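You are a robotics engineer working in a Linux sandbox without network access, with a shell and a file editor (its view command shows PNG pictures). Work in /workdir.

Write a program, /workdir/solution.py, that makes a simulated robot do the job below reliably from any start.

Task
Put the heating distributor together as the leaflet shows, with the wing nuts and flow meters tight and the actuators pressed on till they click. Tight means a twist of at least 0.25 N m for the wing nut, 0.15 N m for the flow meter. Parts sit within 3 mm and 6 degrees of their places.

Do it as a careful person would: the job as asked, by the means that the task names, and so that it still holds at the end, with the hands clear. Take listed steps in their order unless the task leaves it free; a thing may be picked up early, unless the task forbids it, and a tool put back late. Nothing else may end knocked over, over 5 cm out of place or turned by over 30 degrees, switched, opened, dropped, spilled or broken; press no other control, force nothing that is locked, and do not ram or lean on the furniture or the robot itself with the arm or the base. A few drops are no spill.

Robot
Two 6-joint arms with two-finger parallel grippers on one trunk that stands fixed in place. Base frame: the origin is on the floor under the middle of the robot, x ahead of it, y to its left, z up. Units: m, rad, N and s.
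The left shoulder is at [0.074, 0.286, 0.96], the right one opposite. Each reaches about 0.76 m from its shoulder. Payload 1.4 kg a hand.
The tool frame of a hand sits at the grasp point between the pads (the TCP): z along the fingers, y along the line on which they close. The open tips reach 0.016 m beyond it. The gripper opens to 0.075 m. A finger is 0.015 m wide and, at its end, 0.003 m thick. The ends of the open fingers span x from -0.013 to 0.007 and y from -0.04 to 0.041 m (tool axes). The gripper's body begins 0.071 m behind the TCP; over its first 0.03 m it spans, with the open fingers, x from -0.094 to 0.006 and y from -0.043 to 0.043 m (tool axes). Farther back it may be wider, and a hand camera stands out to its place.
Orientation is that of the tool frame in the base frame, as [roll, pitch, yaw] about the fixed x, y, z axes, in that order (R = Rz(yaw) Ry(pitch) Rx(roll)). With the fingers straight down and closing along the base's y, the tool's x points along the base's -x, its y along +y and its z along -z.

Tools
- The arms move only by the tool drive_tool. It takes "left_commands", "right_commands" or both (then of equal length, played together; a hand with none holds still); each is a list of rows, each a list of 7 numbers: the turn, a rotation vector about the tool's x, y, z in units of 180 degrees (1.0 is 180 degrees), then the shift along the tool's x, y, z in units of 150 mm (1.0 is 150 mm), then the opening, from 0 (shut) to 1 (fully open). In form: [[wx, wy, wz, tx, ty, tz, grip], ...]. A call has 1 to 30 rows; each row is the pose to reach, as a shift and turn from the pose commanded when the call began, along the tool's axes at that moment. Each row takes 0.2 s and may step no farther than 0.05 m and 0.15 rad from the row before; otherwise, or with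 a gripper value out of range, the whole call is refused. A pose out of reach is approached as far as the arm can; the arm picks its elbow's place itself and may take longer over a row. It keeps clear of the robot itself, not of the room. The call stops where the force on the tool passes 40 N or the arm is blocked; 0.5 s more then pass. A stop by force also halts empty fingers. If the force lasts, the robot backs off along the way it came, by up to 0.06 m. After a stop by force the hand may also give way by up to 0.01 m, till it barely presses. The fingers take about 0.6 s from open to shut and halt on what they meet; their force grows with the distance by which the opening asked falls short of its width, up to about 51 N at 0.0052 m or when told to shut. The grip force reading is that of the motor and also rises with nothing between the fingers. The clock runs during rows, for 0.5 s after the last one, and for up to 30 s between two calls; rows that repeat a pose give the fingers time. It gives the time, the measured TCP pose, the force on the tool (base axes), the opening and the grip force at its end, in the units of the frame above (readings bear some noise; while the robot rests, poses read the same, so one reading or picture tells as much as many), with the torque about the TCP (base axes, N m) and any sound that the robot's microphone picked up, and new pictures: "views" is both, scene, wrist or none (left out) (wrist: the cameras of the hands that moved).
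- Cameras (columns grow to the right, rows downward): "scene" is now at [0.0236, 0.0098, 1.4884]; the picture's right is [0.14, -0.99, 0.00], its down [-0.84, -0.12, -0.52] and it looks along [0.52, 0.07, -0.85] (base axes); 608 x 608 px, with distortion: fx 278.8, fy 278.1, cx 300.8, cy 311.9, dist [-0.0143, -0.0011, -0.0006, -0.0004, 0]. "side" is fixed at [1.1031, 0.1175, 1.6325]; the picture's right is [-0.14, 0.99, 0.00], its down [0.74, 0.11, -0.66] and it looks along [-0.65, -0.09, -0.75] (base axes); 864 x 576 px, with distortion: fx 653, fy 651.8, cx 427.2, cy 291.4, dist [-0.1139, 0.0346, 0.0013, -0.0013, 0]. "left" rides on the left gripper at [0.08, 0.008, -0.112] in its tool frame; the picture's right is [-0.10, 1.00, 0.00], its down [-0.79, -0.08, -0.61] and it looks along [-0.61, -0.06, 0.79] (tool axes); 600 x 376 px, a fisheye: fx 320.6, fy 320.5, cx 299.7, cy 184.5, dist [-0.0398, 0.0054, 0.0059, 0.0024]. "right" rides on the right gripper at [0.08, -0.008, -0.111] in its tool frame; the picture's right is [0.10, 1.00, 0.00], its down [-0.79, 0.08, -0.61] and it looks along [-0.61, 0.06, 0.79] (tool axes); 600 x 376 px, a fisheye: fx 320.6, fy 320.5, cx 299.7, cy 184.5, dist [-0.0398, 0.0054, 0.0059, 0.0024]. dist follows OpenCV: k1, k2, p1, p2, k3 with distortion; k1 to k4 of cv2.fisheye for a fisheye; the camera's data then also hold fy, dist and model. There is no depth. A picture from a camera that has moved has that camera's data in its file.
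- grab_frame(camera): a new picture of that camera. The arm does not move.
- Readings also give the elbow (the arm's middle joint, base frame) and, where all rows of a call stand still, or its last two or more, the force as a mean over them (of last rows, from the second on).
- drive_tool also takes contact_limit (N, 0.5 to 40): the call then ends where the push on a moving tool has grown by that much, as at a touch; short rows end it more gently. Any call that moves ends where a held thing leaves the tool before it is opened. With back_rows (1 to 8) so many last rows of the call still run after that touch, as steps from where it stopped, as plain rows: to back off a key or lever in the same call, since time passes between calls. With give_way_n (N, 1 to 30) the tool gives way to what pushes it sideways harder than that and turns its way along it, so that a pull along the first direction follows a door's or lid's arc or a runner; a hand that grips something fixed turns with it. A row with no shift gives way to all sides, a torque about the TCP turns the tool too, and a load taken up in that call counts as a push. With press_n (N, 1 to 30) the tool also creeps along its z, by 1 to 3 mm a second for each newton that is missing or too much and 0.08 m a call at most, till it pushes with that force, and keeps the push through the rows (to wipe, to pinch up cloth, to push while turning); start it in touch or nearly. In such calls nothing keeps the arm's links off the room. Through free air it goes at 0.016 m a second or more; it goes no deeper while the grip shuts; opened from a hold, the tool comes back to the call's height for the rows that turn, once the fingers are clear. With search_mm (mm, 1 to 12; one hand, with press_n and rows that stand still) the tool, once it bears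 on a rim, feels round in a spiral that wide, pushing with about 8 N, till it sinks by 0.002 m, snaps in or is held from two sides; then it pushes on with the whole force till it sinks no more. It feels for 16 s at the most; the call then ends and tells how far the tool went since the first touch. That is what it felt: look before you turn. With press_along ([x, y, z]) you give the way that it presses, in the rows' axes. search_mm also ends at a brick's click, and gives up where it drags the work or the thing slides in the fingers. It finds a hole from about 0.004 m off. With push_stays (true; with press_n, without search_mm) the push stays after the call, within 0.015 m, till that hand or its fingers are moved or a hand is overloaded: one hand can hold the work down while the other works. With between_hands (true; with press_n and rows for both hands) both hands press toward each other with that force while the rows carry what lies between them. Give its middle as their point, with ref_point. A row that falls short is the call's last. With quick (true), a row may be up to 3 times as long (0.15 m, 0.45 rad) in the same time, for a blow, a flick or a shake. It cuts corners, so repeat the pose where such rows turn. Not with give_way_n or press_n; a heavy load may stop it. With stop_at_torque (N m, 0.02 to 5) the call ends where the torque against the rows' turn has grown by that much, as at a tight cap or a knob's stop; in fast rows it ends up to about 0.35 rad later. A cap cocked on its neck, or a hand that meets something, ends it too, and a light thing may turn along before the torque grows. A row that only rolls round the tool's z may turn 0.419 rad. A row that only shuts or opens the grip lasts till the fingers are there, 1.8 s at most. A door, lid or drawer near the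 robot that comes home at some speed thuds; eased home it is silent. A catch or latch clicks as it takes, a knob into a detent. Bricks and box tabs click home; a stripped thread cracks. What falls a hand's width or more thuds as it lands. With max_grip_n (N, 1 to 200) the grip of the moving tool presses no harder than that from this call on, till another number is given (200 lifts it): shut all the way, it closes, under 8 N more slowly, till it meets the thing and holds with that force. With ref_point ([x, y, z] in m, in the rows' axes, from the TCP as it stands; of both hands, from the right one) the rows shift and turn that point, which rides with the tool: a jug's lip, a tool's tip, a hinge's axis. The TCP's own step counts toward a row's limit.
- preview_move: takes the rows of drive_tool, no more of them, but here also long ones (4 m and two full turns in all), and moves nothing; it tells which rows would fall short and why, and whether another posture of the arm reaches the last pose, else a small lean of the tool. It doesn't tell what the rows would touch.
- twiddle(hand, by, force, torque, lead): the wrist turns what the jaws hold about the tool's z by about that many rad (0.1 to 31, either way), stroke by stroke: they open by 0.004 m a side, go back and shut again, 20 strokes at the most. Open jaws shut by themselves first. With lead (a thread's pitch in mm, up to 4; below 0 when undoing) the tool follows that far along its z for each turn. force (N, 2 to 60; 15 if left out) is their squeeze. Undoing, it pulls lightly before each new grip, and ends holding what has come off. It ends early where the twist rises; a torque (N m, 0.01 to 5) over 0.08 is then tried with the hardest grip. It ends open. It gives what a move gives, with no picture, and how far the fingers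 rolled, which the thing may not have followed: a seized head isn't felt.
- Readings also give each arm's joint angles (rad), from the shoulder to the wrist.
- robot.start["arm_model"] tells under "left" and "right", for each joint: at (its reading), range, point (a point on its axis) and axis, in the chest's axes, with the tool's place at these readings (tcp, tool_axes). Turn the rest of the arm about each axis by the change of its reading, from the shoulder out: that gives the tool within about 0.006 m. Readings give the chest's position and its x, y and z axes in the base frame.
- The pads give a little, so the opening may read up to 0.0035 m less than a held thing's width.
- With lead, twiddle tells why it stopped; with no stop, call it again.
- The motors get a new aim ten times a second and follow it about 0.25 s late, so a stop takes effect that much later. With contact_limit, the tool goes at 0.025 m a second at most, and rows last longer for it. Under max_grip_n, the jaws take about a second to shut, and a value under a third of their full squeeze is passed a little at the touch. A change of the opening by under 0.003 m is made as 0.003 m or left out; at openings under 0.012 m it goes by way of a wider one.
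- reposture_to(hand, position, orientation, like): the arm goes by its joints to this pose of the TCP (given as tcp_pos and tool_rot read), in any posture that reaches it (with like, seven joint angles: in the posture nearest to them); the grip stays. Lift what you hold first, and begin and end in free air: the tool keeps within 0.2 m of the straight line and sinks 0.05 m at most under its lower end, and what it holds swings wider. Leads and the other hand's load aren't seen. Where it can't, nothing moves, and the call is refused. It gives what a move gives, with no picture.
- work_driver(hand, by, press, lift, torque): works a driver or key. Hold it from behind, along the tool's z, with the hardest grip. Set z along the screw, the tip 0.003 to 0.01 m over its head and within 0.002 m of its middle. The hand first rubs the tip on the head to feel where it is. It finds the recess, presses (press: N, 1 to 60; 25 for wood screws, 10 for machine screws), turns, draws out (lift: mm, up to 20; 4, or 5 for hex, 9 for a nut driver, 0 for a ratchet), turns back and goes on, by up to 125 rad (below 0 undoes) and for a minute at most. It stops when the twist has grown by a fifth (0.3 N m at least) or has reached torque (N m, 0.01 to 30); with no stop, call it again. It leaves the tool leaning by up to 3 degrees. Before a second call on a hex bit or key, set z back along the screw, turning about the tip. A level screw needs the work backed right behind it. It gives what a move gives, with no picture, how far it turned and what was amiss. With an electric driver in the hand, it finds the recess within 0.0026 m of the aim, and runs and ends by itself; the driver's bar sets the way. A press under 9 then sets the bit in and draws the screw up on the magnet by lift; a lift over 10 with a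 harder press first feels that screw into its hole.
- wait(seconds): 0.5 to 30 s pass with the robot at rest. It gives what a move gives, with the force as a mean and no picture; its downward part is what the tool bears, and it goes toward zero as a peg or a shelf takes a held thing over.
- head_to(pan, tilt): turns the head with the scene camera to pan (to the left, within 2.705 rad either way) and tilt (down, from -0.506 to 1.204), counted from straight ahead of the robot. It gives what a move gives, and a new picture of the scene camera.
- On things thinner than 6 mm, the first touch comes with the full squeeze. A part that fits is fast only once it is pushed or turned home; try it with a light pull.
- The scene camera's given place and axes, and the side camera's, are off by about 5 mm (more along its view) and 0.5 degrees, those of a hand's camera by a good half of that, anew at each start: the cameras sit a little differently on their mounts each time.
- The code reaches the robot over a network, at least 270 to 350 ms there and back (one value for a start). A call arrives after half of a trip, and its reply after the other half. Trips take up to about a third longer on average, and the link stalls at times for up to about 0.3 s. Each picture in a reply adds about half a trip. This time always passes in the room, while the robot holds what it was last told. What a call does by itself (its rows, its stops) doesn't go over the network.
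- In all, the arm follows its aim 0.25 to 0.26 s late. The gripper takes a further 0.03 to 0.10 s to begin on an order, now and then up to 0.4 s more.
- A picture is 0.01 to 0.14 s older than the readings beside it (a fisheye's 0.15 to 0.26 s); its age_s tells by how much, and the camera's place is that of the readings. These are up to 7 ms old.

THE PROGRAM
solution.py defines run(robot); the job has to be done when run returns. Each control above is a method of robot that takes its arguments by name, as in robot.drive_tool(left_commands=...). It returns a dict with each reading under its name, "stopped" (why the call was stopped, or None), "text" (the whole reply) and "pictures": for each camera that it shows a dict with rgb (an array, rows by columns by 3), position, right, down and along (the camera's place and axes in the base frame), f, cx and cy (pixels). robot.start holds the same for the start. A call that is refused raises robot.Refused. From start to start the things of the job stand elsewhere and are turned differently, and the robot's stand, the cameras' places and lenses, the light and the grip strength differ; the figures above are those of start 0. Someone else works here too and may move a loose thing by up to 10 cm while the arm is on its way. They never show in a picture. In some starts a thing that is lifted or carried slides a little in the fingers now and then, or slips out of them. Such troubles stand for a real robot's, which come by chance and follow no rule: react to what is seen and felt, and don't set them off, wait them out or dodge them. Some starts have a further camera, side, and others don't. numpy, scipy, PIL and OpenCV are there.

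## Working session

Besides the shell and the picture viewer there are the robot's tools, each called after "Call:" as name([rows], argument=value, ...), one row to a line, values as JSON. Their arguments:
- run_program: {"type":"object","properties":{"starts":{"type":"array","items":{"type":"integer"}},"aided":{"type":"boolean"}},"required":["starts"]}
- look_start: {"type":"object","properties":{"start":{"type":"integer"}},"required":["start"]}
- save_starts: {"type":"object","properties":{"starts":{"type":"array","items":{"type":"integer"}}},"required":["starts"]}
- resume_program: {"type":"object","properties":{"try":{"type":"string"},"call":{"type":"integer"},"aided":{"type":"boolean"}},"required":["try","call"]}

Start 0 reads:
time: 0.0
left_tcp_pos: [0.2666, 0.0511, 1.0053]
left_tool_rot: [-3.128, 0.002, 3.13]
left_ft_force: [-0.7, 0.2, 0.3]
left_wrist_torque: [0.01, 0.0, 0.03]
left_opening: 0.0749
left_grasp_force: 0.1
left_joint angles: [0.778, 0.312, 0.0, 1.361, 1.457, 1.562, 0.768]
left_elbow: [0.1321, 0.2291, 1.2113]
right_tcp_pos: [0.242, -0.487, 0.9827]
right_tool_rot: [-3.133, -0.004, 3.131]
right_ft_force: [0.7, -0.3, -0.6]
right_wrist_torque: [-0.02, 0.04, 0.0]
right_opening: 0.0749
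right_grasp_force: 0.1
right_joint angles: [-0.688, 0.079, 0.0, 1.735, 1.326, 1.58, -0.677]
right_elbow: [0.091, -0.3259, 1.223]
chest position: [0.0, 0.0002, 0.96]
chest axes: [[1.0, -0.0002, 0.0], [0.0002, 1.0, 0.0], [0.0, 0.0, 1.0]]
head pan, tilt: [0.14, 1.019]
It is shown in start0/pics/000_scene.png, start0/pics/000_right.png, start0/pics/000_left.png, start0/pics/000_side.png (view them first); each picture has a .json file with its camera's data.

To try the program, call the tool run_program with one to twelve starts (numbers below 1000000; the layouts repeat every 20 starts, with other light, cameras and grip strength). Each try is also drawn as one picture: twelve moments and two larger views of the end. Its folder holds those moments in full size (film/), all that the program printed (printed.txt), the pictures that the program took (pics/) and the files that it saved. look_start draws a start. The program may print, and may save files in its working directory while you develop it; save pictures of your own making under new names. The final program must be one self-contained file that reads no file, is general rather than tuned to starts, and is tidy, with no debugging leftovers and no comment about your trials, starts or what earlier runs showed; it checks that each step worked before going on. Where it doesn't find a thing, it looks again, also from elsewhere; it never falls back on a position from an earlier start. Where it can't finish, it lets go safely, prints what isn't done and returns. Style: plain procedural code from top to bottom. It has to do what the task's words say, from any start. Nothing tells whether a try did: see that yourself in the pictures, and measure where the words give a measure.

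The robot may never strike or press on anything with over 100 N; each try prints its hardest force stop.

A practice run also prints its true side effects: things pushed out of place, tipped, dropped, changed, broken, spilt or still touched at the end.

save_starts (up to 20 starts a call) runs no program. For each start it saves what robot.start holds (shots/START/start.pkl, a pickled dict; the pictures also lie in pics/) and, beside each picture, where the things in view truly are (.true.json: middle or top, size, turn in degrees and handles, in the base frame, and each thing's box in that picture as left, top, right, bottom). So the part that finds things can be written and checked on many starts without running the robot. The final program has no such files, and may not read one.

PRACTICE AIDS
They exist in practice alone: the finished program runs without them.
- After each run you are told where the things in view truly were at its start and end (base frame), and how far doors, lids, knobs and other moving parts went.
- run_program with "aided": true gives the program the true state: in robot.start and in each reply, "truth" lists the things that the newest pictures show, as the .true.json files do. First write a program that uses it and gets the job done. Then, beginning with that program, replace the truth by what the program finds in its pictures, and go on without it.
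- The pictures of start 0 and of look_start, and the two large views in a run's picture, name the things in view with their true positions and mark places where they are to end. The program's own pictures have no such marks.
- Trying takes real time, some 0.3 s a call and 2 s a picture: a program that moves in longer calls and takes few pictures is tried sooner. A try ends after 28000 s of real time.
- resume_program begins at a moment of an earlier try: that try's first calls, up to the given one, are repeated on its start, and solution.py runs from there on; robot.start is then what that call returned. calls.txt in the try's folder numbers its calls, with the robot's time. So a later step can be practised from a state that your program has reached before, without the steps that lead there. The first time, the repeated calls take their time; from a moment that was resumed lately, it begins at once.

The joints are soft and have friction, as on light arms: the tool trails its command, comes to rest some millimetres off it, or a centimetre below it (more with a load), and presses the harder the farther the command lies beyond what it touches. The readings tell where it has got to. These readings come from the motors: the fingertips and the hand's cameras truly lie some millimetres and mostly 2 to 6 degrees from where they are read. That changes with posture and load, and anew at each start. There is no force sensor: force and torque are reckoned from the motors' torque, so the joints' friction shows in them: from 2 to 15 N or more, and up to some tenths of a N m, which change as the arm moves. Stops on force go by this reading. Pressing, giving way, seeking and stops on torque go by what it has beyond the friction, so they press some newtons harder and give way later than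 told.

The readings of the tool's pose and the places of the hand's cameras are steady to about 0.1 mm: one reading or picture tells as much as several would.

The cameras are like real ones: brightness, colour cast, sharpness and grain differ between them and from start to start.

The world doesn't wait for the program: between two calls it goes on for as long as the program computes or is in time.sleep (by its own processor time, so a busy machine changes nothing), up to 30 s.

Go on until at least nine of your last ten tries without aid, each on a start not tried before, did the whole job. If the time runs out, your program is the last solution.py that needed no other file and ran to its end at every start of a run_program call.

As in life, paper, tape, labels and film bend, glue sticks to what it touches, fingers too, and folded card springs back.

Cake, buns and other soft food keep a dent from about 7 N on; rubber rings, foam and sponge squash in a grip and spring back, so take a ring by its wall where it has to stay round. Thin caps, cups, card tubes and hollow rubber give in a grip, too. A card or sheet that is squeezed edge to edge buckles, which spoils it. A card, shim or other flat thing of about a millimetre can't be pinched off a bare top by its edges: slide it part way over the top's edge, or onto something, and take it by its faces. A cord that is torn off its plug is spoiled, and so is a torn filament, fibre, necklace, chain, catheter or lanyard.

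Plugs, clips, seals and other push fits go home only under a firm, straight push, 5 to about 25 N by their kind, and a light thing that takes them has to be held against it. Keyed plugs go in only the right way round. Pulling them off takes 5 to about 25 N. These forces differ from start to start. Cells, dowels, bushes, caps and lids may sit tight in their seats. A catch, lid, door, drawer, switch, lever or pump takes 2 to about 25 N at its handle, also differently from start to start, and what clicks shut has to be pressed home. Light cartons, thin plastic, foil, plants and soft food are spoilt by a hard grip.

```bash
cd /workdir; ls -laR . | head -50; for f in start0/pics/*.json; do echo $f; cat $f; echo; done; nproc; free -g; python3 -c "import cv2, numpy, scipy; print(cv2.__version__, numpy.__version__, scipy.__version__)"; pip list 2>/dev/null
```

```text
.:
total 16
drwxr-xr-x  4 agent agent 4096 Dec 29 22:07 .
drwxr-xr-x 22 root  root  4096 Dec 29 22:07 ..
drwxr-xr-x  2 agent agent 4096 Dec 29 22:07 pics
drwxr-xr-x  3 agent agent 4096 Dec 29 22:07 start0

./pics:
total 8
drwxr-xr-x 2 agent agent 4096 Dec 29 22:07 .
drwxr-xr-x 4 agent agent 4096 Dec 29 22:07 ..

./start0:
total 12
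drwxr-xr-x 3 agent agent 4096 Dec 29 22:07 .
drwxr-xr-x 4 agent agent 4096 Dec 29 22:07 ..
drwxr-xr-x 2 agent agent 4096 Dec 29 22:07 pics

./start0/pics:
total 1944
drwxr-xr-x 2 agent agent   4096 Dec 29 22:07 .
drwxr-xr-x 3 agent agent   4096 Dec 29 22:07 ..
-rw-r--r-- 1 agent agent    274 Jan  1  1970 000_left.json
-rw-r--r-- 1 agent agent 311950 Jan  1  1970 000_left.png
-rw-r--r-- 1 agent agent    274 Jan  1  1970 000_right.json
-rw-r--r-- 1 agent agent 348560 Jan  1  1970 000_right.png
-rw-r--r-- 1 agent agent    279 Jan  1  1970 000_scene.json
-rw-r--r-- 1 agent agent 518286 Jan  1  1970 000_scene.png
-rw-r--r-- 1 agent agent    275 Jan  1  1970 000_side.json
-rw-r--r-- 1 agent agent 777620 Jan  1  1970 000_side.png
start0/pics/000_left.json
{"position": [0.1877, 0.061, 1.1164], "right": [0.1091, 0.994, -0.0125], "down": [0.7852, -0.0785, 0.6142], "along": [0.6095, -0.0769, -0.7891], "f": 320.6, "cx": 299.7, "cy": 184.5, "fy": 320.5, "dist": [-0.0398, 0.0054, 0.0059, 0.0024], "model": "fisheye", "age_s": 0.224}
start0/pics/000_right.json
{"position": [0.1615, -0.4922, 1.0946], "right": [-0.0867, 0.9962, -0.0087], "down": [0.7894, 0.074, 0.6094], "along": [0.6078, 0.046, -0.7927], "f": 320.6, "cx": 299.7, "cy": 184.5, "fy": 320.5, "dist": [-0.0398, 0.0054, 0.0059, 0.0024], "model": "fisheye", "age_s": 0.249}
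start0/pics/000_scene.json
{"position": [0.0236, 0.0098, 1.4884], "right": [0.1392, -0.9903, 0.0], "down": [-0.8438, -0.1186, -0.5234], "along": [0.5183, 0.0728, -0.8521], "f": 278.8, "cx": 300.8, "cy": 311.9, "fy": 278.1, "dist": [-0.0143, -0.0011, -0.0006, -0.0004, 0], "model": "radial", "age_s": 0.027}
start0/pics/000_side.json
{"position": [1.1031, 0.1175, 1.6325], "right": [-0.1417, 0.9899, 0.0], "down": [0.744, 0.1065, -0.6596], "along": [-0.6529, -0.0934, -0.7516], "f": 653.0, "cx": 427.2, "cy": 291.4, "fy": 651.8, "dist": [-0.1139, 0.0346, 0.0013, -0.0013, 0], "model": "radial", "age_s": 0.11}
2
               total        used        free      shared  buff/cache   available
Mem:               3           0           3           0           0           3
Swap:              0           0           0
4.12.0 2.3.5 1.16.1
```

View /workdir/start0/pics/000_scene.png

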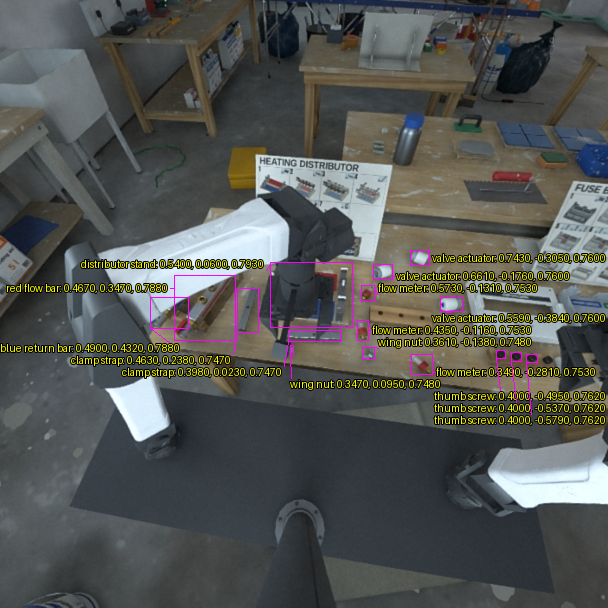

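View /workdir/start0/pics/000_side.png

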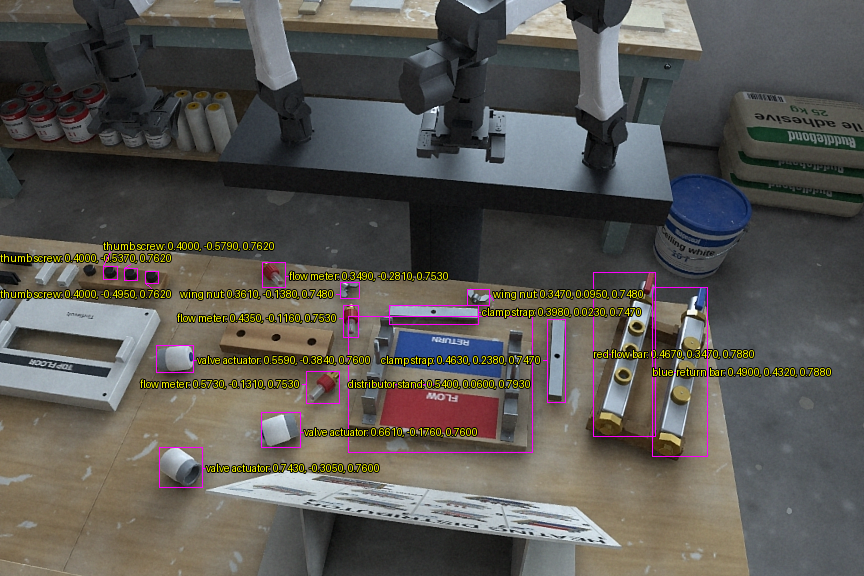

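View /workdir/start0/pics/000_left.png

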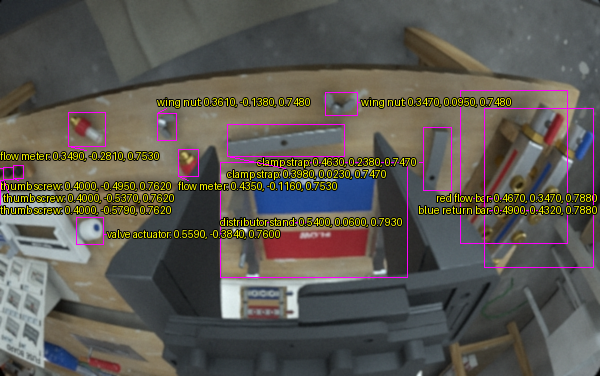

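View /workdir/start0/pics/000_right.png

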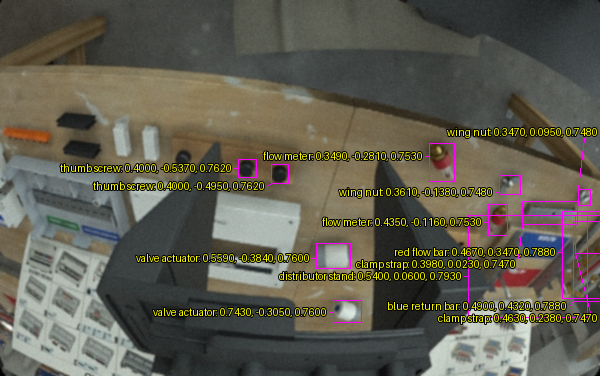

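Call:
save_starts(starts=[0,1,2,3,4,5,6,7,8,9,10,11,12,13,14,15,16,17,18,19])

```text
shots/0: start.pkl, pics/000_scene.true.json, pics/000_right.true.json, pics/000_left.true.json, pics/000_side.true.json
shots/1: start.pkl, pics/000_scene.true.json, pics/000_right.true.json, pics/000_left.true.json, pics/000_side.true.json
shots/2: start.pkl, pics/000_scene.true.json, pics/000_right.true.json, pics/000_left.true.json, pics/000_side.true.json
shots/3: start.pkl, pics/000_scene.true.json, pics/000_right.true.json, pics/000_left.true.json, pics/000_side.true.json
shots/4: start.pkl, pics/000_scene.true.json, pics/000_right.true.json, pics/000_left.true.json, pics/000_side.true.json
shots/5: start.pkl, pics/000_scene.true.json, pics/000_right.true.json, pics/000_left.true.json, pics/000_side.true.json
shots/6: start.pkl, pics/000_scene.true.json, pics/000_right.true.json, pics/000_left.true.json, pics/000_side.true.json
shots/7: start.pkl, pics/000_scene.true.json, pics/000_right.true.json, pics/000_left.true.json, pics/000_side.true.json
shots/8: start.pkl, pics/000_scene.true.json, pics/000_right.true.json, pics/000_left.true.json, pics/000_side.true.json
shots/9: start.pkl, pics/000_scene.true.json, pics/000_right.true.json, pics/000_left.true.json, pics/000_side.true.json
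shots/10: start.pkl, pics/000_scene.true.json, pics/000_right.true.json, pics/000_left.true.json, pics/000_side.true.json
shots/11: start.pkl, pics/000_scene.true.json, pics/000_right.true.json, pics/000_left.true.json, pics/000_side.true.json
shots/12: start.pkl, pics/000_scene.true.json, pics/000_right.true.json, pics/000_left.true.json, pics/000_side.true.json
shots/13: start.pkl, pics/000_scene.true.json, pics/000_right.true.json, pics/000_left.true.json, pics/000_side.true.json
shots/14: start.pkl, pics/000_scene.true.json, pics/000_right.true.json, pics/000_left.true.json, pics/000_side.true.json
shots/15: start.pkl, pics/000_scene.true.json, pics/000_right.true.json, pics/000_left.true.json, pics/000_side.true.json
shots/16: start.pkl, pics/000_scene.true.json, pics/000_right.true.json, pics/000_left.true.json, pics/000_side.true.json
shots/17: start.pkl, pics/000_scene.true.json, pics/000_right.true.json, pics/000_left.true.json, pics/000_side.true.json
shots/18: start.pkl, pics/000_scene.true.json, pics/000_right.true.json, pics/000_left.true.json, pics/000_side.true.json
shots/19: start.pkl, pics/000_scene.true.json, pics/000_right.true.json, pics/000_left.true.json, pics/000_side.true.json
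```

```bash
cd /workdir; ls shots/0 shots/0/pics; cat shots/0/pics/000_side.true.json; echo; python3 -c "
import pickle, numpy as np
d=pickle.load(open('shots/0/start.pkl','rb'))
for k,v in d.items():
    if k=='pictures':
        for c,p in v.items(): print(c,{a:(b.shape if hasattr(b,'shape') and b.ndim==3 else b) for a,b in p.items()})
    else: print(k,repr(v))
"; python3 --version; python3 -c "import torch" ; python3 -c "import sklearn"; python3 -c "import matplotlib"; which gcc g++ cc; python3 -c "import numba"; python3 -c "import mujoco"
```

```text
shots/0:
pics
start.pkl

shots/0/pics:
000_left.json
000_left.png
000_left.true.json
000_right.json
000_right.png
000_right.true.json
000_scene.json
000_scene.png
000_scene.true.json
000_side.json
000_side.png
000_side.true.json
{"time_s": 0.0, "things": [{"name": "distributor stand", "centre": [0.54, 0.06, 0.793], "size": [0.27, 0.196, 0.106], "yaw": -90.0, "tilt": 0, "foot_top_z": [0.74, 0.846], "box": [348, 316, 532, 452]}, {"name": "red flow bar", "centre": [0.467, 0.347, 0.788], "size": [0.31, 0.042, 0.076], "yaw": -16.0, "tilt": 0, "foot_top_z": [0.75, 0.826], "box": [593, 272, 655, 436]}, {"name": "blue return bar", "centre": [0.49, 0.432, 0.788], "size": [0.31, 0.042, 0.076], "yaw": -16.0, "tilt": 0, "foot_top_z": [0.75, 0.826], "box": [652, 287, 707, 456]}, {"name": "clamp strap", "centre": [0.463, 0.238, 0.747], "size": [0.022, 0.154, 0.015], "yaw": 89.0, "tilt": 0, "foot_top_z": [0.74, 0.755], "box": [547, 319, 565, 402]}, {"name": "clamp strap", "centre": [0.398, 0.023, 0.747], "size": [0.022, 0.154, 0.015], "yaw": 5.0, "tilt": 0, "foot_top_z": [0.74, 0.755], "box": [389, 305, 478, 324]}, {"name": "wing nut", "centre": [0.347, 0.095, 0.748], "size": [0.042, 0.017, 0.022], "yaw": -109.0, "tilt": 90, "foot_top_z":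 [0.74, 0.757], "box": [467, 289, 489, 305]}, {"name": "wing nut", "centre": [0.361, -0.138, 0.748], "size": [0.042, 0.017, 0.022], "yaw": 151.0, "tilt": 90, "foot_top_z": [0.74, 0.757], "box": [340, 282, 359, 298]}, {"name": "flow meter", "centre": [0.573, -0.131, 0.753], "size": [0.026, 0.026, 0.064], "yaw": -30.0, "tilt": 90, "foot_top_z": [0.74, 0.766], "box": [306, 371, 339, 403]}, {"name": "valve actuator", "centre": [0.661, -0.176, 0.76], "size": [0.04, 0.04, 0.053], "yaw": 120.0, "tilt": 90, "foot_top_z": [0.74, 0.78], "box": [261, 412, 300, 447]}, {"name": "flow meter", "centre": [0.349, -0.281, 0.753], "size": [0.026, 0.026, 0.064], "yaw": 47.0, "tilt": 90, "foot_top_z": [0.74, 0.766], "box": [262, 262, 285, 287]}, {"name": "valve actuator", "centre": [0.559, -0.384, 0.76], "size": [0.04, 0.04, 0.053], "yaw": -74.0, "tilt": 90, "foot_top_z": [0.74, 0.78], "box": [156, 345, 193, 372]}, {"name": "flow meter", "centre": [0.435, -0.116, 0.753], "size": [0.026, 0.026, 0.064], "yaw": 13.0, "tilt": 90, "foot_top_z": [0.74, 0.766], "box": [343, 305, 358, 337]}, {"name": "valve actuator", "centre": [0.743, -0.305, 0.76], "size": [0.04, 0.04, 0.053], "yaw": 66.0, "tilt": 90, "foot_top_z": [0.74, 0.78], "box": [159, 447, 202, 487]}, {"name": "thumb screw", "centre": [0.4, -0.495, 0.762], "size": [0.02, 0.02, 0.031], "yaw": -90.0, "tilt": 0, "foot_top_z": [0.747, 0.778], "box": [145, 271, 158, 283]}, {"name": "thumb screw", "centre": [0.4, -0.537, 0.762], "size": [0.02, 0.02, 0.031], "yaw": -90.0, "tilt": 0, "foot_top_z": [0.747, 0.778], "box": [124, 268, 137, 280]}, {"name": "thumb screw", "centre": [0.4, -0.579, 0.762], "size": [0.02, 0.02, 0.031], "yaw": -90.0, "tilt": 0, "foot_top_z": [0.747, 0.778], "box": [103, 266, 117, 279]}]}
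stopped None
text 'time: 0.0\nleft_tcp_pos: [0.2666, 0.0511, 1.0053]\nleft_tool_rot: [-3.128, 0.002, 3.13]\nleft_ft_force: [-0.7, 0.2, 0.3]\nleft_wrist_torque: [0.01, 0.0, 0.03]\nleft_opening: 0.0749\nleft_grasp_force: 0.1\nleft_joint angles: [0.778, 0.312, 0.0, 1.361, 1.457, 1.562, 0.768]\nleft_elbow: [0.1321, 0.2291, 1.2113]\nright_tcp_pos: [0.242, -0.487, 0.9827]\nright_tool_rot: [-3.133, -0.004, 3.131]\nright_ft_force: [0.7, -0.3, -0.6]\nright_wrist_torque: [-0.02, 0.04, 0.0]\nright_opening: 0.0749\nright_grasp_force: 0.1\nright_joint angles: [-0.688, 0.079, 0.0, 1.735, 1.326, 1.58, -0.677]\nright_elbow: [0.091, -0.3259, 1.223]\nchest position: [0.0, 0.0002, 0.96]\nchest axes: [[1.0, -0.0002, 0.0], [0.0002, 1.0, 0.0], [0.0, 0.0, 1.0]]\nhead pan, tilt: [0.14, 1.019]'
time 0.0
left_tcp_pos [0.2666, 0.0511, 1.0053]
left_tool_rot [-3.128, 0.002, 3.13]
left_ft_force [-0.7, 0.2, 0.3]
left_wrist_torque [0.01, 0.0, 0.03]
left_opening 0.0749
left_grasp_force 0.1
left_joint angles [0.778, 0.312, 0.0, 1.361, 1.457, 1.562, 0.768]
left_elbow [0.1321, 0.2291, 1.2113]
right_tcp_pos [0.242, -0.487, 0.9827]
right_tool_rot [-3.133, -0.004, 3.131]
right_ft_force [0.7, -0.3, -0.6]
right_wrist_torque [-0.02, 0.04, 0.0]
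right_opening 0.0749
right_grasp_force 0.1
right_joint angles [-0.688, 0.079, 0.0, 1.735, 1.326, 1.58, -0.677]
right_elbow [0.091, -0.3259, 1.223]
chest position [0.0, 0.0002, 0.96]
chest axes [[1.0, -0.0002, 0.0], [0.0002, 1.0, 0.0], [0.0, 0.0, 1.0]]
head pan, tilt [0.14, 1.019]
scene {'position': array([0.0236, 0.0098, 1.4884]), 'right': array([ 0.1392, -0.9903,  0.    ]), 'down': array([-0.8438, -0.1186, -0.5234]), 'along': array([ 0.5183,  0.0728, -0.8521]), 'f': 278.8, 'cx': 300.8, 'cy': 311.9, 'fy': 278.1, 'dist': array([-0.0143, -0.0011, -0.0006, -0.0004,  0.    ]), 'model': 'radial', 'age_s': 0.027, 'rgb': (608, 608, 3)}
right {'position': array([ 0.1615, -0.4922,  1.0946]), 'right': array([-0.0867,  0.9962, -0.0087]), 'down': array([0.7894, 0.074 , 0.6094]), 'along': array([ 0.6078,  0.046 , -0.7927]), 'f': 320.6, 'cx': 299.7, 'cy': 184.5, 'fy': 320.5, 'dist': array([-0.0398,  0.0054,  0.0059,  0.0024]), 'model': 'fisheye', 'age_s': 0.249, 'rgb': (376, 600, 3)}
left {'position': array([0.1877, 0.061 , 1.1164]), 'right': array([ 0.1091,  0.994 , -0.0125]), 'down': array([ 0.7852, -0.0785,  0.6142]), 'along': array([ 0.6095, -0.0769, -0.7891]), 'f': 320.6, 'cx': 299.7, 'cy': 184.5, 'fy': 320.5, 'dist': array([-0.0398,  0.0054,  0.0059,  0.0024]), 'model': 'fisheye', 'age_s': 0.224, 'rgb': (376, 600, 3)}
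side {'position': array([1.1031, 0.1175, 1.6325]), 'right': array([-0.1417,  0.9899,  0.    ]), 'down': array([ 0.744 ,  0.1065, -0.6596]), 'along': array([-0.6529, -0.0934, -0.7516]), 'f': 653.0, 'cx': 427.2, 'cy': 291.4, 'fy': 651.8, 'dist': array([-0.1139,  0.0346,  0.0013, -0.0013,  0.    ]), 'model': 'radial', 'age_s': 0.11, 'rgb': (576, 864, 3)}
arm_model {'left': {'at': [0.77842, 0.31329, 0.0, 1.36083, 1.45752, 1.56207, 0.76725], 'range': [[-2.58309, 3.01942], [-1.53589, 2.05949], [0.0, 0.0], [0.03491, 3.05433], [-1.53589, 1.53589], [0.03491, 3.10669], [-2.05949, 2.05949]], 'point': [[0.06, 0.3, -0.0409], [0.0742, 0.2859, 0.0], [0.0742, 0.2859, 0.0], [0.1321, 0.2288, 0.2512], [0.3101, 0.0534, 0.2856], [0.3387, 0.0251, 0.212], [0.3106, 0.0524, 0.1763]], 'axis': [[0.0, 0.0, -1.0], [0.7021, 0.712, 0.0], [0.0, 0.0, 0.0], [0.7021, 0.712, 0.0], [0.7021, 0.712, 0.0], [0.712, -0.7021, 0.01], [-0.0009, 0.0133, 0.9999]], 'slides': [False, False, False, False, False, False, False], 'tcp': [0.2668, 0.0512, 0.0453], 'tool_axes': [[-0.9999, 0.0111, -0.0011], [0.0112, 0.9999, -0.0132], [0.0009, -0.0133, -0.9999]]}, 'right': {'at': [-0.68731, 0.07767, 0.0, 1.73416, 1.3261, 1.5797, -0.67719], 'range': [[-2.58309, 3.01942], [-1.53589, 2.05949], [0.0, 0.0], [0.03491, 3.05433], [-1.53589, 1.53589], [0.03491, 3.10669], [-2.05949, 2.05949]], 'point': [[0.06, -0.3, -0.0409], [0.0755, -0.3127, 0.0], [0.0755, -0.3127, 0.0], [0.0913, -0.3257, 0.2632], [0.2863, -0.4857, 0.2629], [0.317, -0.511, 0.1891], [0.2864, -0.4862, 0.1537]], 'axis': [[0.0, 0.0, 1.0], [0.6344, 0.773, 0.0], [0.0, 0.0, 0.0], [0.6344, 0.773, 0.0], [0.6344, 0.773, 0.0], [-0.773, 0.6344, -0.0036], [-0.0029, -0.0092, -1.0]], 'slides': [False, False, False, False, False, False, False], 'tcp': [0.242, -0.487, 0.0228], 'tool_axes':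 [[-0.9999, 0.0102, 0.0028], [0.0101, 0.9999, -0.0092], [-0.0029, -0.0092, -1.0]]}}
Python 3.13.15Traceback (most recent call last):
  File "<string>", line 1, in <module>
    import torch
ModuleNotFoundError: No module named 'torch'
Traceback (most recent call last):
  File "<string>", line 1, in <module>
    import sklearn
ModuleNotFoundError: No module named 'sklearn'
Traceback (most recent call last):
  File "<string>", line 1, in <module>
    import matplotlib
ModuleNotFoundError: No module named 'matplotlib'
which: no gcc in (/usr/local/sbin:/usr/local/bin:/usr/sbin:/usr/bin:/sbin:/bin)
which: no g++ in (/usr/local/sbin:/usr/local/bin:/usr/sbin:/usr/bin:/sbin:/bin)
which: no cc in (/usr/local/sbin:/usr/local/bin:/usr/sbin:/usr/bin:/sbin:/bin)
Traceback (most recent call last):
  File "<string>", line 1, in <module>
    import numba
ModuleNotFoundError: No module named 'numba'
```

```bash
cd /workdir; mkdir -p v; cat > dump.py <<'E'
import json,glob,pickle,sys
for s in range(20):
    th={}
    for f in sorted(glob.glob(f'shots/{s}/pics/*.true.json')):
        for t in json.load(open(f))['things']:
            th[(t['name'],tuple(t['centre']))]=t
    d=pickle.load(open(f'shots/{s}/start.pkl','rb'))
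    print('==',s,list(d['pictures']),d['left_tcp_pos'],d['right_tcp_pos'],d['head pan, tilt'], d['chest position'])
    o=''
    for k in sorted(th):
        t=th[k]
        if 'thumb' in t['name']: continue
        o+=f"{t['name'][:9]}({t['centre'][0]:.3f},{t['centre'][1]:.3f},{t['centre'][2]:.3f},y{t['yaw']:.0f},t{t['tilt']}) "
    print(o)
E
python3 dump.py
python3 -c "
import cv2,numpy as np
for k in range(2):
    ims=[cv2.imread(f'shots/{s}/pics/000_side.png') for s in range(k*10,k*10+9)]
    ims=[cv2.resize(i,(648,432),interpolation=cv2.INTER_AREA) for i in ims]
    cv2.imwrite(f'v/side{k}.png',np.vstack([np.hstack(ims[i*3:i*3+3]) for i in range(3)]))
"
```

```text
== 0 ['scene', 'right', 'left', 'side'] [0.2666, 0.0511, 1.0053] [0.242, -0.487, 0.9827] [0.14, 1.019] [0.0, 0.0002, 0.96]
blue retu(0.490,0.432,0.788,y-16,t0) clamp str(0.398,0.023,0.747,y5,t0) clamp str(0.463,0.238,0.747,y89,t0) distribut(0.540,0.060,0.793,y-90,t0) flow mete(0.349,-0.281,0.753,y47,t90) flow mete(0.435,-0.116,0.753,y13,t90) flow mete(0.573,-0.131,0.753,y-30,t90) red flow (0.467,0.347,0.788,y-16,t0) valve act(0.559,-0.384,0.760,y-74,t90) valve act(0.661,-0.176,0.760,y120,t90) valve act(0.743,-0.305,0.760,y66,t90) wing nut(0.347,0.095,0.748,y-109,t90) wing nut(0.361,-0.138,0.748,y151,t90) 
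== 1 ['scene', 'right', 'left', 'side'] [0.2697, 0.047, 0.9889] [0.2286, -0.4985, 1.0197] [0.012, 1.03] [0.0001, 0.0002, 0.9601]
blue retu(0.420,0.352,0.788,y13,t0) clamp str(0.313,-0.132,0.747,y168,t0) clamp str(0.341,0.109,0.747,y8,t0) distribut(0.506,0.002,0.793,y98,t0) flow mete(0.361,-0.425,0.753,y47,t90) flow mete(0.489,-0.342,0.753,y81,t90) flow mete(0.519,-0.410,0.753,y127,t90) red flow (0.440,0.266,0.788,y13,t0) valve act(0.313,-0.335,0.760,y135,t90) valve act(0.530,-0.237,0.760,y-68,t90) valve act(0.680,-0.329,0.760,y3,t90) wing nut(0.306,-0.266,0.748,y21,t90) wing nut(0.351,-0.002,0.748,y-17,t90) 
== 2 ['scene', 'right', 'left', 'side'] [0.3119, 0.1171, 0.9649] [0.2976, -0.1488, 0.9656] [0.251, 1.023] [0.0, -0.0001, 0.9601]
blue retu(0.517,0.510,0.788,y-10,t0) clamp str(0.361,0.241,0.747,y-161,t0) clamp str(0.405,0.064,0.747,y1,t0) distribut(0.550,0.205,0.793,y98,t0) flow mete(0.325,-0.071,0.753,y171,t90) flow mete(0.359,0.001,0.753,y20,t90) flow mete(0.364,-0.258,0.753,y-100,t90) meter hol(0.495,-0.130,0.751,y-90,t0) red flow (0.502,0.423,0.788,y-10,t0) valve act(0.409,-0.220,0.760,y15,t90) valve act(0.571,-0.113,0.760,y25,t90) valve act(0.684,-0.138,0.760,y60,t90) wing nut(0.553,-0.285,0.748,y41,t90) wing nut(0.626,-0.022,0.748,y-179,t90) 
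== 3 ['scene', 'right', 'left', 'side'] [0.2481, 0.1121, 1.0223] [0.2723, -0.4475, 1.0162] [0.279, 1.07] [0.0002, -0.0001, 0.9599]
blue retu(0.512,0.576,0.788,y-6,t0) clamp str(0.311,0.328,0.747,y0,t0) clamp str(0.318,0.123,0.747,y14,t0) distribut(0.501,0.206,0.793,y-95,t0) flow mete(0.333,-0.007,0.753,y63,t90) flow mete(0.610,-0.121,0.753,y-19,t90) flow mete(0.620,0.010,0.753,y-172,t90) red flow (0.504,0.489,0.788,y-6,t0) valve act(0.426,-0.228,0.760,y126,t90) valve act(0.520,-0.232,0.760,y-53,t90) valve act(0.700,-0.149,0.760,y-124,t90) wing nut(0.309,-0.204,0.748,y-174,t90) wing nut(0.361,-0.117,0.748,y90,t90) 
== 4 ['scene', 'right', 'left', 'side'] [0.303, 0.1351, 0.9656] [0.3113, -0.1154, 0.9662] [0.271, 1.045] [-0.0001, 0.0001, 0.9601]
blue retu(0.453,0.528,0.788,y11,t0) clamp str(0.367,0.215,0.747,y-174,t0) clamp str(0.419,-0.094,0.747,y170,t0) distribut(0.562,0.156,0.793,y180,t0) flow mete(0.349,0.096,0.753,y5,t90) flow mete(0.662,-0.031,0.753,y9,t90) flow mete(0.676,0.017,0.753,y114,t90) meter hol(0.495,-0.130,0.751,y-90,t0) red flow (0.469,0.441,0.788,y11,t0) valve act(0.477,-0.306,0.760,y-104,t90) valve act(0.575,-0.022,0.760,y178,t90) valve act(0.634,-0.177,0.760,y-22,t90) wing nut(0.363,-0.238,0.748,y113,t90) wing nut(0.420,-0.227,0.748,y-80,t90) 
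== 5 ['scene', 'right', 'left', 'side'] [0.2553, 0.3697, 0.9632] [0.2716, -0.0003, 0.9656] [0.398, 1.107] [-0.0, 0.0001, 0.9599]
blue retu(0.425,0.754,0.788,y1,t0) clamp str(0.249,0.259,0.747,y7,t0) clamp str(0.460,0.556,0.747,y105,t0) distribut(0.440,0.360,0.793,y-90,t0) flow mete(0.233,-0.012,0.753,y-145,t90) flow mete(0.234,0.421,0.753,y-122,t90) flow mete(0.323,0.080,0.753,y175,t90) meter hol(0.368,0.066,0.751,y-102,t0) red flow (0.427,0.666,0.788,y1,t0) valve act(0.231,0.123,0.760,y-45,t90) valve act(0.483,0.108,0.760,y54,t90) valve act(0.585,0.066,0.760,y93,t90) wing nut(0.461,-0.073,0.748,y108,t90) wing nut(0.474,0.187,0.748,y38,t90) 
== 6 ['scene', 'right', 'left', 'side'] [0.3157, 0.2355, 0.9649] [0.2929, -0.4084, 0.9627] [0.443, 1.009] [0.0, 0.0, 0.9601]
blue retu(0.439,0.579,0.788,y-6,t0) clamp str(0.286,-0.069,0.747,y165,t0) clamp str(0.348,0.205,0.747,y-175,t0) distribut(0.537,0.224,0.793,y-86,t0) flow mete(0.264,0.017,0.753,y145,t90) flow mete(0.489,-0.039,0.753,y35,t90) flow mete(0.597,0.029,0.753,y34,t90) red flow (0.430,0.492,0.788,y-6,t0) valve act(0.337,0.081,0.760,y-18,t90) valve act(0.601,-0.158,0.760,y-83,t90) valve act(0.608,-0.032,0.760,y84,t90) wing nut(0.294,0.172,0.748,y-27,t90) wing nut(0.324,-0.210,0.748,y127,t90) 
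== 7 ['scene', 'right', 'left', 'side'] [0.2695, 0.4505, 0.9618] [0.2535, -0.4713, 1.015] [0.239, 0.969] [-0.0001, -0.0001, 0.96]
bar rest(0.505,0.434,0.760,y3,t0) blue retu(0.485,0.477,0.788,y3,t0) clamp str(0.414,-0.037,0.747,y12,t0) clamp str(0.556,0.287,0.747,y92,t0) distribut(0.617,0.106,0.793,y-79,t0) flow mete(0.418,0.063,0.753,y117,t90) flow mete(0.512,-0.124,0.753,y-130,t90) flow mete(0.617,-0.105,0.753,y97,t90) red flow (0.490,0.389,0.788,y3,t0) valve act(0.440,-0.228,0.760,y-48,t90) valve act(0.674,-0.346,0.760,y-77,t90) valve act(0.703,-0.117,0.760,y72,t90) wing nut(0.431,-0.312,0.748,y-150,t90) wing nut(0.797,-0.209,0.748,y119,t90) 
== 8 ['scene', 'right', 'left', 'side'] [0.3192, 0.0878, 0.9662] [0.2491, -0.4796, 0.9615] [0.093, 1.182] [0.0001, -0.0001, 0.96]
blue retu(0.549,0.370,0.788,y14,t0) clamp str(0.430,-0.085,0.747,y0,t0) clamp str(0.541,0.173,0.747,y-86,t0) distribut(0.572,-0.010,0.793,y-95,t0) flow mete(0.383,-0.131,0.753,y-126,t90) flow mete(0.562,-0.401,0.753,y-119,t90) flow mete(0.728,-0.141,0.753,y-43,t90) red flow (0.570,0.285,0.788,y14,t0) valve act(0.449,-0.261,0.760,y-169,t90) valve act(0.665,-0.236,0.760,y-104,t90) valve act(0.797,-0.354,0.760,y70,t90) wing nut(0.367,-0.006,0.748,y122,t90) wing nut(0.394,-0.352,0.748,y126,t90) 
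== 9 ['scene', 'right', 'left', 'side'] [0.2891, 0.4197, 0.9639] [0.3358, -0.2066, 0.9645] [0.164, 0.894] [0.0001, -0.0002, 0.96]
bar rest(0.472,0.396,0.760,y12,t0) blue retu(0.446,0.435,0.788,y12,t0) clamp str(0.376,-0.087,0.747,y-2,t0) clamp str(0.406,0.181,0.747,y-7,t0) distribut(0.540,0.060,0.793,y-90,t0) flow mete(0.411,-0.076,0.753,y-27,t90) flow mete(0.487,-0.376,0.753,y-150,t90) flow mete(0.683,0.044,0.753,y-28,t90) meter hol(0.495,-0.230,0.751,y-90,t0) red flow (0.464,0.349,0.788,y12,t0) valve act(0.385,-0.246,0.760,y160,t90) valve act(0.635,-0.344,0.760,y-154,t90) valve act(0.655,-0.150,0.760,y44,t90) wing nut(0.351,0.146,0.748,y-114,t90) wing nut(0.630,-0.224,0.748,y-128,t90) 
== 10 ['scene', 'right', 'left', 'side'] [0.2451, 0.484, 0.9625] [0.2758, -0.4374, 0.9618] [0.328, 1.154] [-0.0001, 0.0001, 0.96]
blue retu(0.474,0.616,0.778,y-2,t0) clamp str(0.320,0.276,0.747,y-12,t0) clamp str(0.343,0.082,0.747,y179,t0) distribut(0.493,0.242,0.793,y-89,t0) flow mete(0.342,-0.035,0.753,y-168,t90) flow mete(0.362,0.276,0.753,y-34,t90) flow mete(0.612,-0.048,0.753,y61,t90) red flow (0.419,0.445,0.788,y0,t0) valve act(0.540,-0.192,0.760,y41,t90) valve act(0.578,0.026,0.760,y-89,t90) valve act(0.631,0.148,0.760,y-92,t90) wing nut(0.346,-0.205,0.748,y-72,t90) wing nut(0.712,-0.099,0.748,y-152,t90) 
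== 11 ['scene', 'right', 'left', 'side'] [0.363, 0.2461, 0.965] [0.2758, -0.4395, 0.9613] [0.237, 0.909] [-0.0, 0.0001, 0.96]
blue retu(0.523,0.529,0.788,y0,t0) clamp str(0.408,0.267,0.747,y6,t0) clamp str(0.430,0.065,0.747,y0,t0) distribut(0.591,0.165,0.793,y98,t0) flow mete(0.386,0.146,0.753,y165,t90) flow mete(0.390,-0.090,0.753,y-83,t90) flow mete(0.468,-0.036,0.753,y3,t90) red flow (0.523,0.441,0.788,y0,t0) valve act(0.447,-0.215,0.760,y-172,t90) valve act(0.539,-0.278,0.760,y104,t90) valve act(0.663,-0.223,0.760,y5,t90) wing nut(0.395,-0.008,0.748,y88,t90) wing nut(0.491,-0.060,0.748,y-88,t90) 
== 12 ['scene', 'right', 'left', 'side'] [0.2583, 0.473, 1.0112] [0.2709, -0.4541, 1.0108] [0.227, 0.883] [-0.0001, 0.0001, 0.96]
blue retu(0.528,0.618,0.760,y-130,t93) clamp str(0.504,0.387,0.747,y-103,t0) clamp str(0.505,0.273,0.747,y-95,t0) distribut(0.494,0.139,0.793,y1,t0) flow mete(0.342,-0.187,0.753,y140,t90) flow mete(0.515,-0.133,0.753,y105,t90) flow mete(0.529,-0.236,0.753,y-13,t90) red flow (0.466,0.466,0.788,y0,t0) valve act(0.302,0.147,0.760,y-28,t90) valve act(0.547,-0.066,0.760,y-106,t90) valve act(0.634,-0.100,0.760,y-75,t90) wing nut(0.308,0.261,0.748,y-114,t90) wing nut(0.326,-0.094,0.748,y8,t90) 
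== 13 ['scene', 'right', 'left', 'side'] [0.3485, 0.3214, 0.9651] [0.2987, -0.3982, 0.9612] [0.094, 0.96] [0.0002, 0.0002, 0.9598]
blue retu(0.575,0.531,0.788,y-10,t0) clamp str(0.361,0.302,0.747,y8,t0) clamp str(0.371,0.128,0.747,y-6,t0) distribut(0.513,0.208,0.793,y-86,t0) flow mete(0.277,0.101,0.753,y142,t90) flow mete(0.572,-0.261,0.753,y148,t90) flow mete(0.602,-0.189,0.753,y-52,t90) red flow (0.561,0.444,0.788,y-10,t0) valve act(0.466,0.021,0.760,y-3,t90) valve act(0.471,-0.303,0.760,y84,t90) valve act(0.569,0.002,0.760,y1,t90) wing nut(0.288,-0.120,0.748,y139,t90) wing nut(0.346,-0.008,0.748,y133,t90) 
== 14 ['scene', 'right', 'left', 'side'] [0.3125, 0.1128, 0.9654] [0.2622, -0.4624, 1.0072] [0.321, 1.07] [0.0001, -0.0001, 0.9599]
blue retu(0.461,0.553,0.778,y177,t0) clamp str(0.286,-0.012,0.747,y1,t0) clamp str(0.328,0.061,0.747,y1,t0) distribut(0.519,0.189,0.793,y-87,t0) flow mete(0.414,-0.014,0.753,y95,t90) flow mete(0.513,-0.025,0.753,y43,t90) flow mete(0.587,-0.251,0.753,y-59,t90) red flow (0.461,0.383,0.788,y0,t0) valve act(0.513,-0.190,0.760,y108,t90) valve act(0.537,-0.105,0.760,y-22,t90) valve act(0.665,-0.075,0.760,y74,t90) wing nut(0.313,-0.159,0.748,y3,t90) wing nut(0.338,-0.245,0.748,y-126,t90) 
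== 15 ['scene', 'right', 'left', 'side'] [0.2604, 0.0803, 0.9909] [0.3413, -0.1977, 0.9653] [0.147, 1.005] [-0.0, 0.0, 0.9599]
blue retu(0.609,0.513,0.765,y16,t73) clamp str(0.397,0.230,0.747,y6,t0) clamp str(0.430,0.015,0.747,y0,t0) distribut(0.594,0.155,0.793,y-107,t0) flow mete(0.383,-0.061,0.753,y62,t90) flow mete(0.493,-0.307,0.753,y30,t90) flow mete(0.536,-0.059,0.753,y58,t90) meter hol(0.524,-0.175,0.751,y-97,t0) red flow (0.508,0.393,0.788,y-13,t0) valve act(0.403,-0.303,0.760,y18,t90) valve act(0.443,-0.179,0.760,y80,t90) valve act(0.691,-0.183,0.760,y130,t90) wing nut(0.378,0.047,0.748,y76,t90) wing nut(0.380,-0.202,0.748,y153,t90) 
== 16 ['scene', 'right', 'left', 'side'] [0.3452, 0.1903, 0.9661] [0.3085, -0.1237, 0.9667] [0.178, 1.002] [-0.0001, 0.0, 0.9599]
bar rest(0.555,0.435,0.760,y-17,t0) blue retu(0.552,0.482,0.788,y-17,t0) clamp str(0.401,0.180,0.747,y1,t0) clamp str(0.455,0.037,0.747,y3,t0) distribut(0.640,0.130,0.793,y84,t0) flow mete(0.402,-0.265,0.753,y161,t90) flow mete(0.493,-0.326,0.753,y137,t90) flow mete(0.510,0.081,0.753,y138,t90) meter hol(0.545,-0.180,0.751,y-90,t0) red flow (0.526,0.398,0.788,y-17,t0) valve act(0.433,-0.121,0.760,y30,t90) valve act(0.437,-0.349,0.760,y-178,t90) valve act(0.619,-0.206,0.760,y-84,t90) wing nut(0.434,-0.194,0.748,y-4,t90) wing nut(0.761,-0.217,0.748,y-93,t90) 
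== 17 ['scene', 'right', 'left', 'side'] [0.3047, 0.1334, 0.9656] [0.2672, -0.4522, 0.9621] [0.258, 0.946] [-0.0, -0.0001, 0.9599]
blue retu(0.491,0.540,0.788,y10,t0) clamp str(0.380,0.065,0.747,y0,t0) clamp str(0.381,0.269,0.747,y-5,t0) distribut(0.525,0.192,0.793,y-85,t0) flow mete(0.319,0.201,0.753,y-87,t90) flow mete(0.595,-0.140,0.753,y-132,t90) flow mete(0.669,-0.197,0.753,y158,t90) red flow (0.506,0.453,0.788,y10,t0) valve act(0.478,-0.297,0.760,y-47,t90) valve act(0.581,-0.217,0.760,y33,t90) valve act(0.616,-0.306,0.760,y-175,t90) wing nut(0.378,-0.069,0.748,y64,t90) wing nut(0.386,-0.190,0.748,y161,t90) 
== 18 ['scene', 'right', 'left', 'side'] [0.3312, 0.27, 0.9639] [0.3057, -0.3834, 0.9609] [0.386, 1.103] [-0.0, 0.0, 0.96]
blue retu(0.596,0.688,0.788,y-9,t0) clamp str(0.396,0.355,0.747,y-3,t0) clamp str(0.452,0.391,0.747,y177,t0) distribut(0.607,0.336,0.793,y-101,t0) flow mete(0.448,0.131,0.753,y-111,t90) flow mete(0.598,-0.090,0.753,y-159,t90) flow mete(0.682,-0.091,0.753,y135,t90) red flow (0.582,0.601,0.788,y-9,t0) valve act(0.399,0.226,0.760,y-103,t90) valve act(0.428,0.052,0.760,y95,t90) valve act(0.469,-0.031,0.760,y144,t90) wing nut(0.443,-0.142,0.748,y72,t90) wing nut(0.513,-0.111,0.748,y81,t90) 
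== 19 ['scene', 'right', 'left', 'side'] [0.2758, 0.4381, 0.9935] [0.3012, -0.1383, 0.9646] [0.206, 1.002] [-0.0001, -0.0, 0.9601]
bar rest(0.574,0.406,0.760,y0,t0) blue retu(0.525,0.486,0.782,y160,t3) clamp str(0.395,-0.012,0.747,y6,t0) clamp str(0.443,0.194,0.747,y17,t0) distribut(0.590,0.110,0.793,y-90,t0) flow mete(0.457,-0.102,0.753,y110,t90) flow mete(0.686,-0.113,0.753,y7,t90) flow mete(0.725,0.049,0.753,y-121,t90) meter hol(0.545,-0.180,0.751,y-90,t0) red flow (0.557,0.362,0.788,y0,t0) valve act(0.416,-0.193,0.760,y-151,t90) valve act(0.539,-0.360,0.760,y-8,t90) valve act(0.758,-0.243,0.760,y119,t90) wing nut(0.394,-0.131,0.748,y179,t90) wing nut(0.433,-0.264,0.748,y108,t90) 
```

View /workdir/v/side0.png

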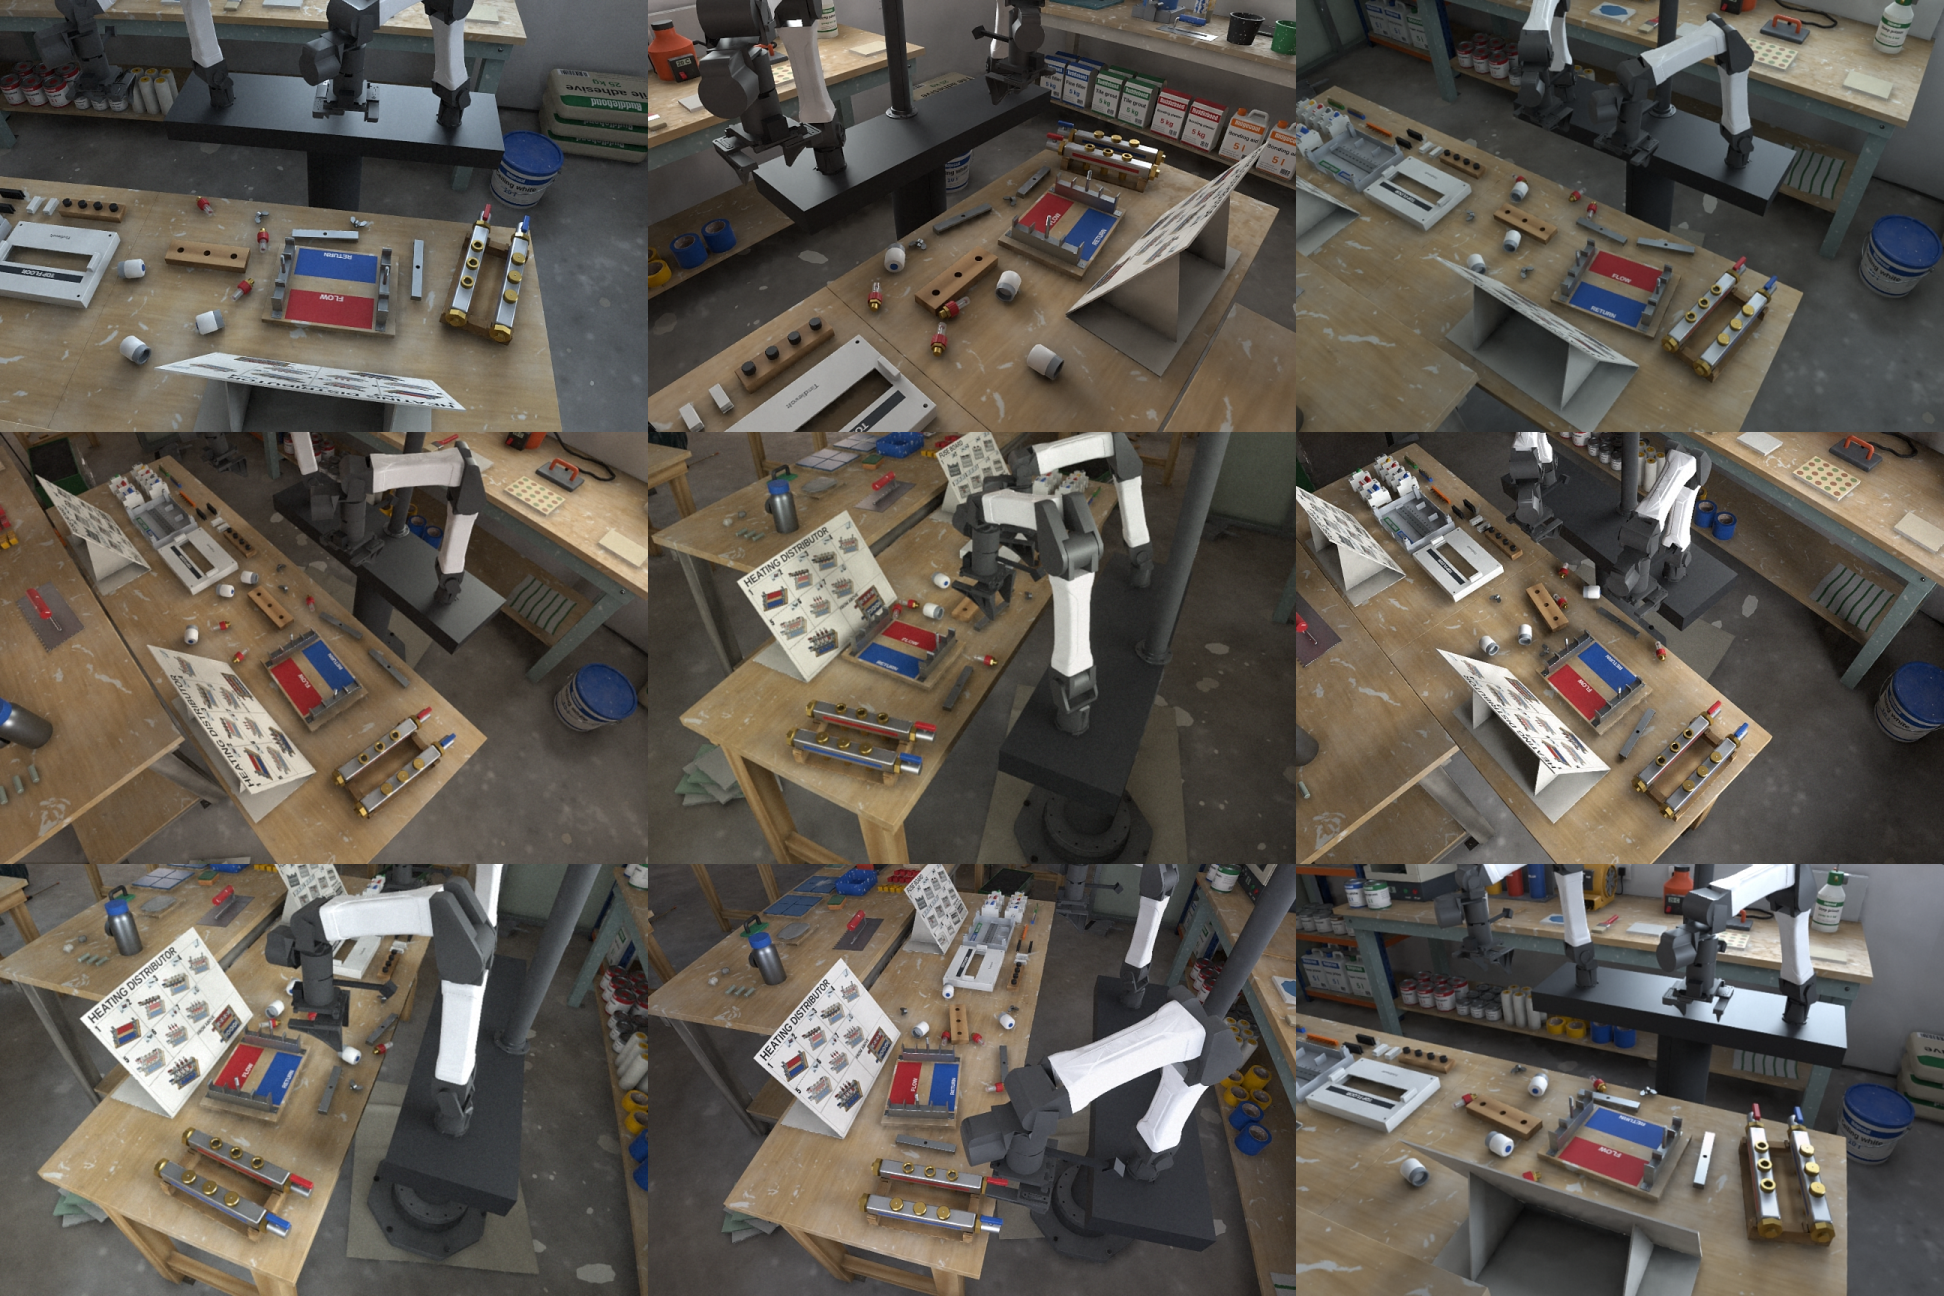

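```bash
cd /workdir; python3 -c "
import cv2,numpy as np
ims=[cv2.imread(f'shots/{s}/pics/000_side.png') for s in (10,12,14,15,19,9)]
cv2.imwrite(f'v/side1.png',np.vstack([np.hstack(ims[i*2:i*2+2]) for i in range(3)]))
"
```

```text
(no output)
```

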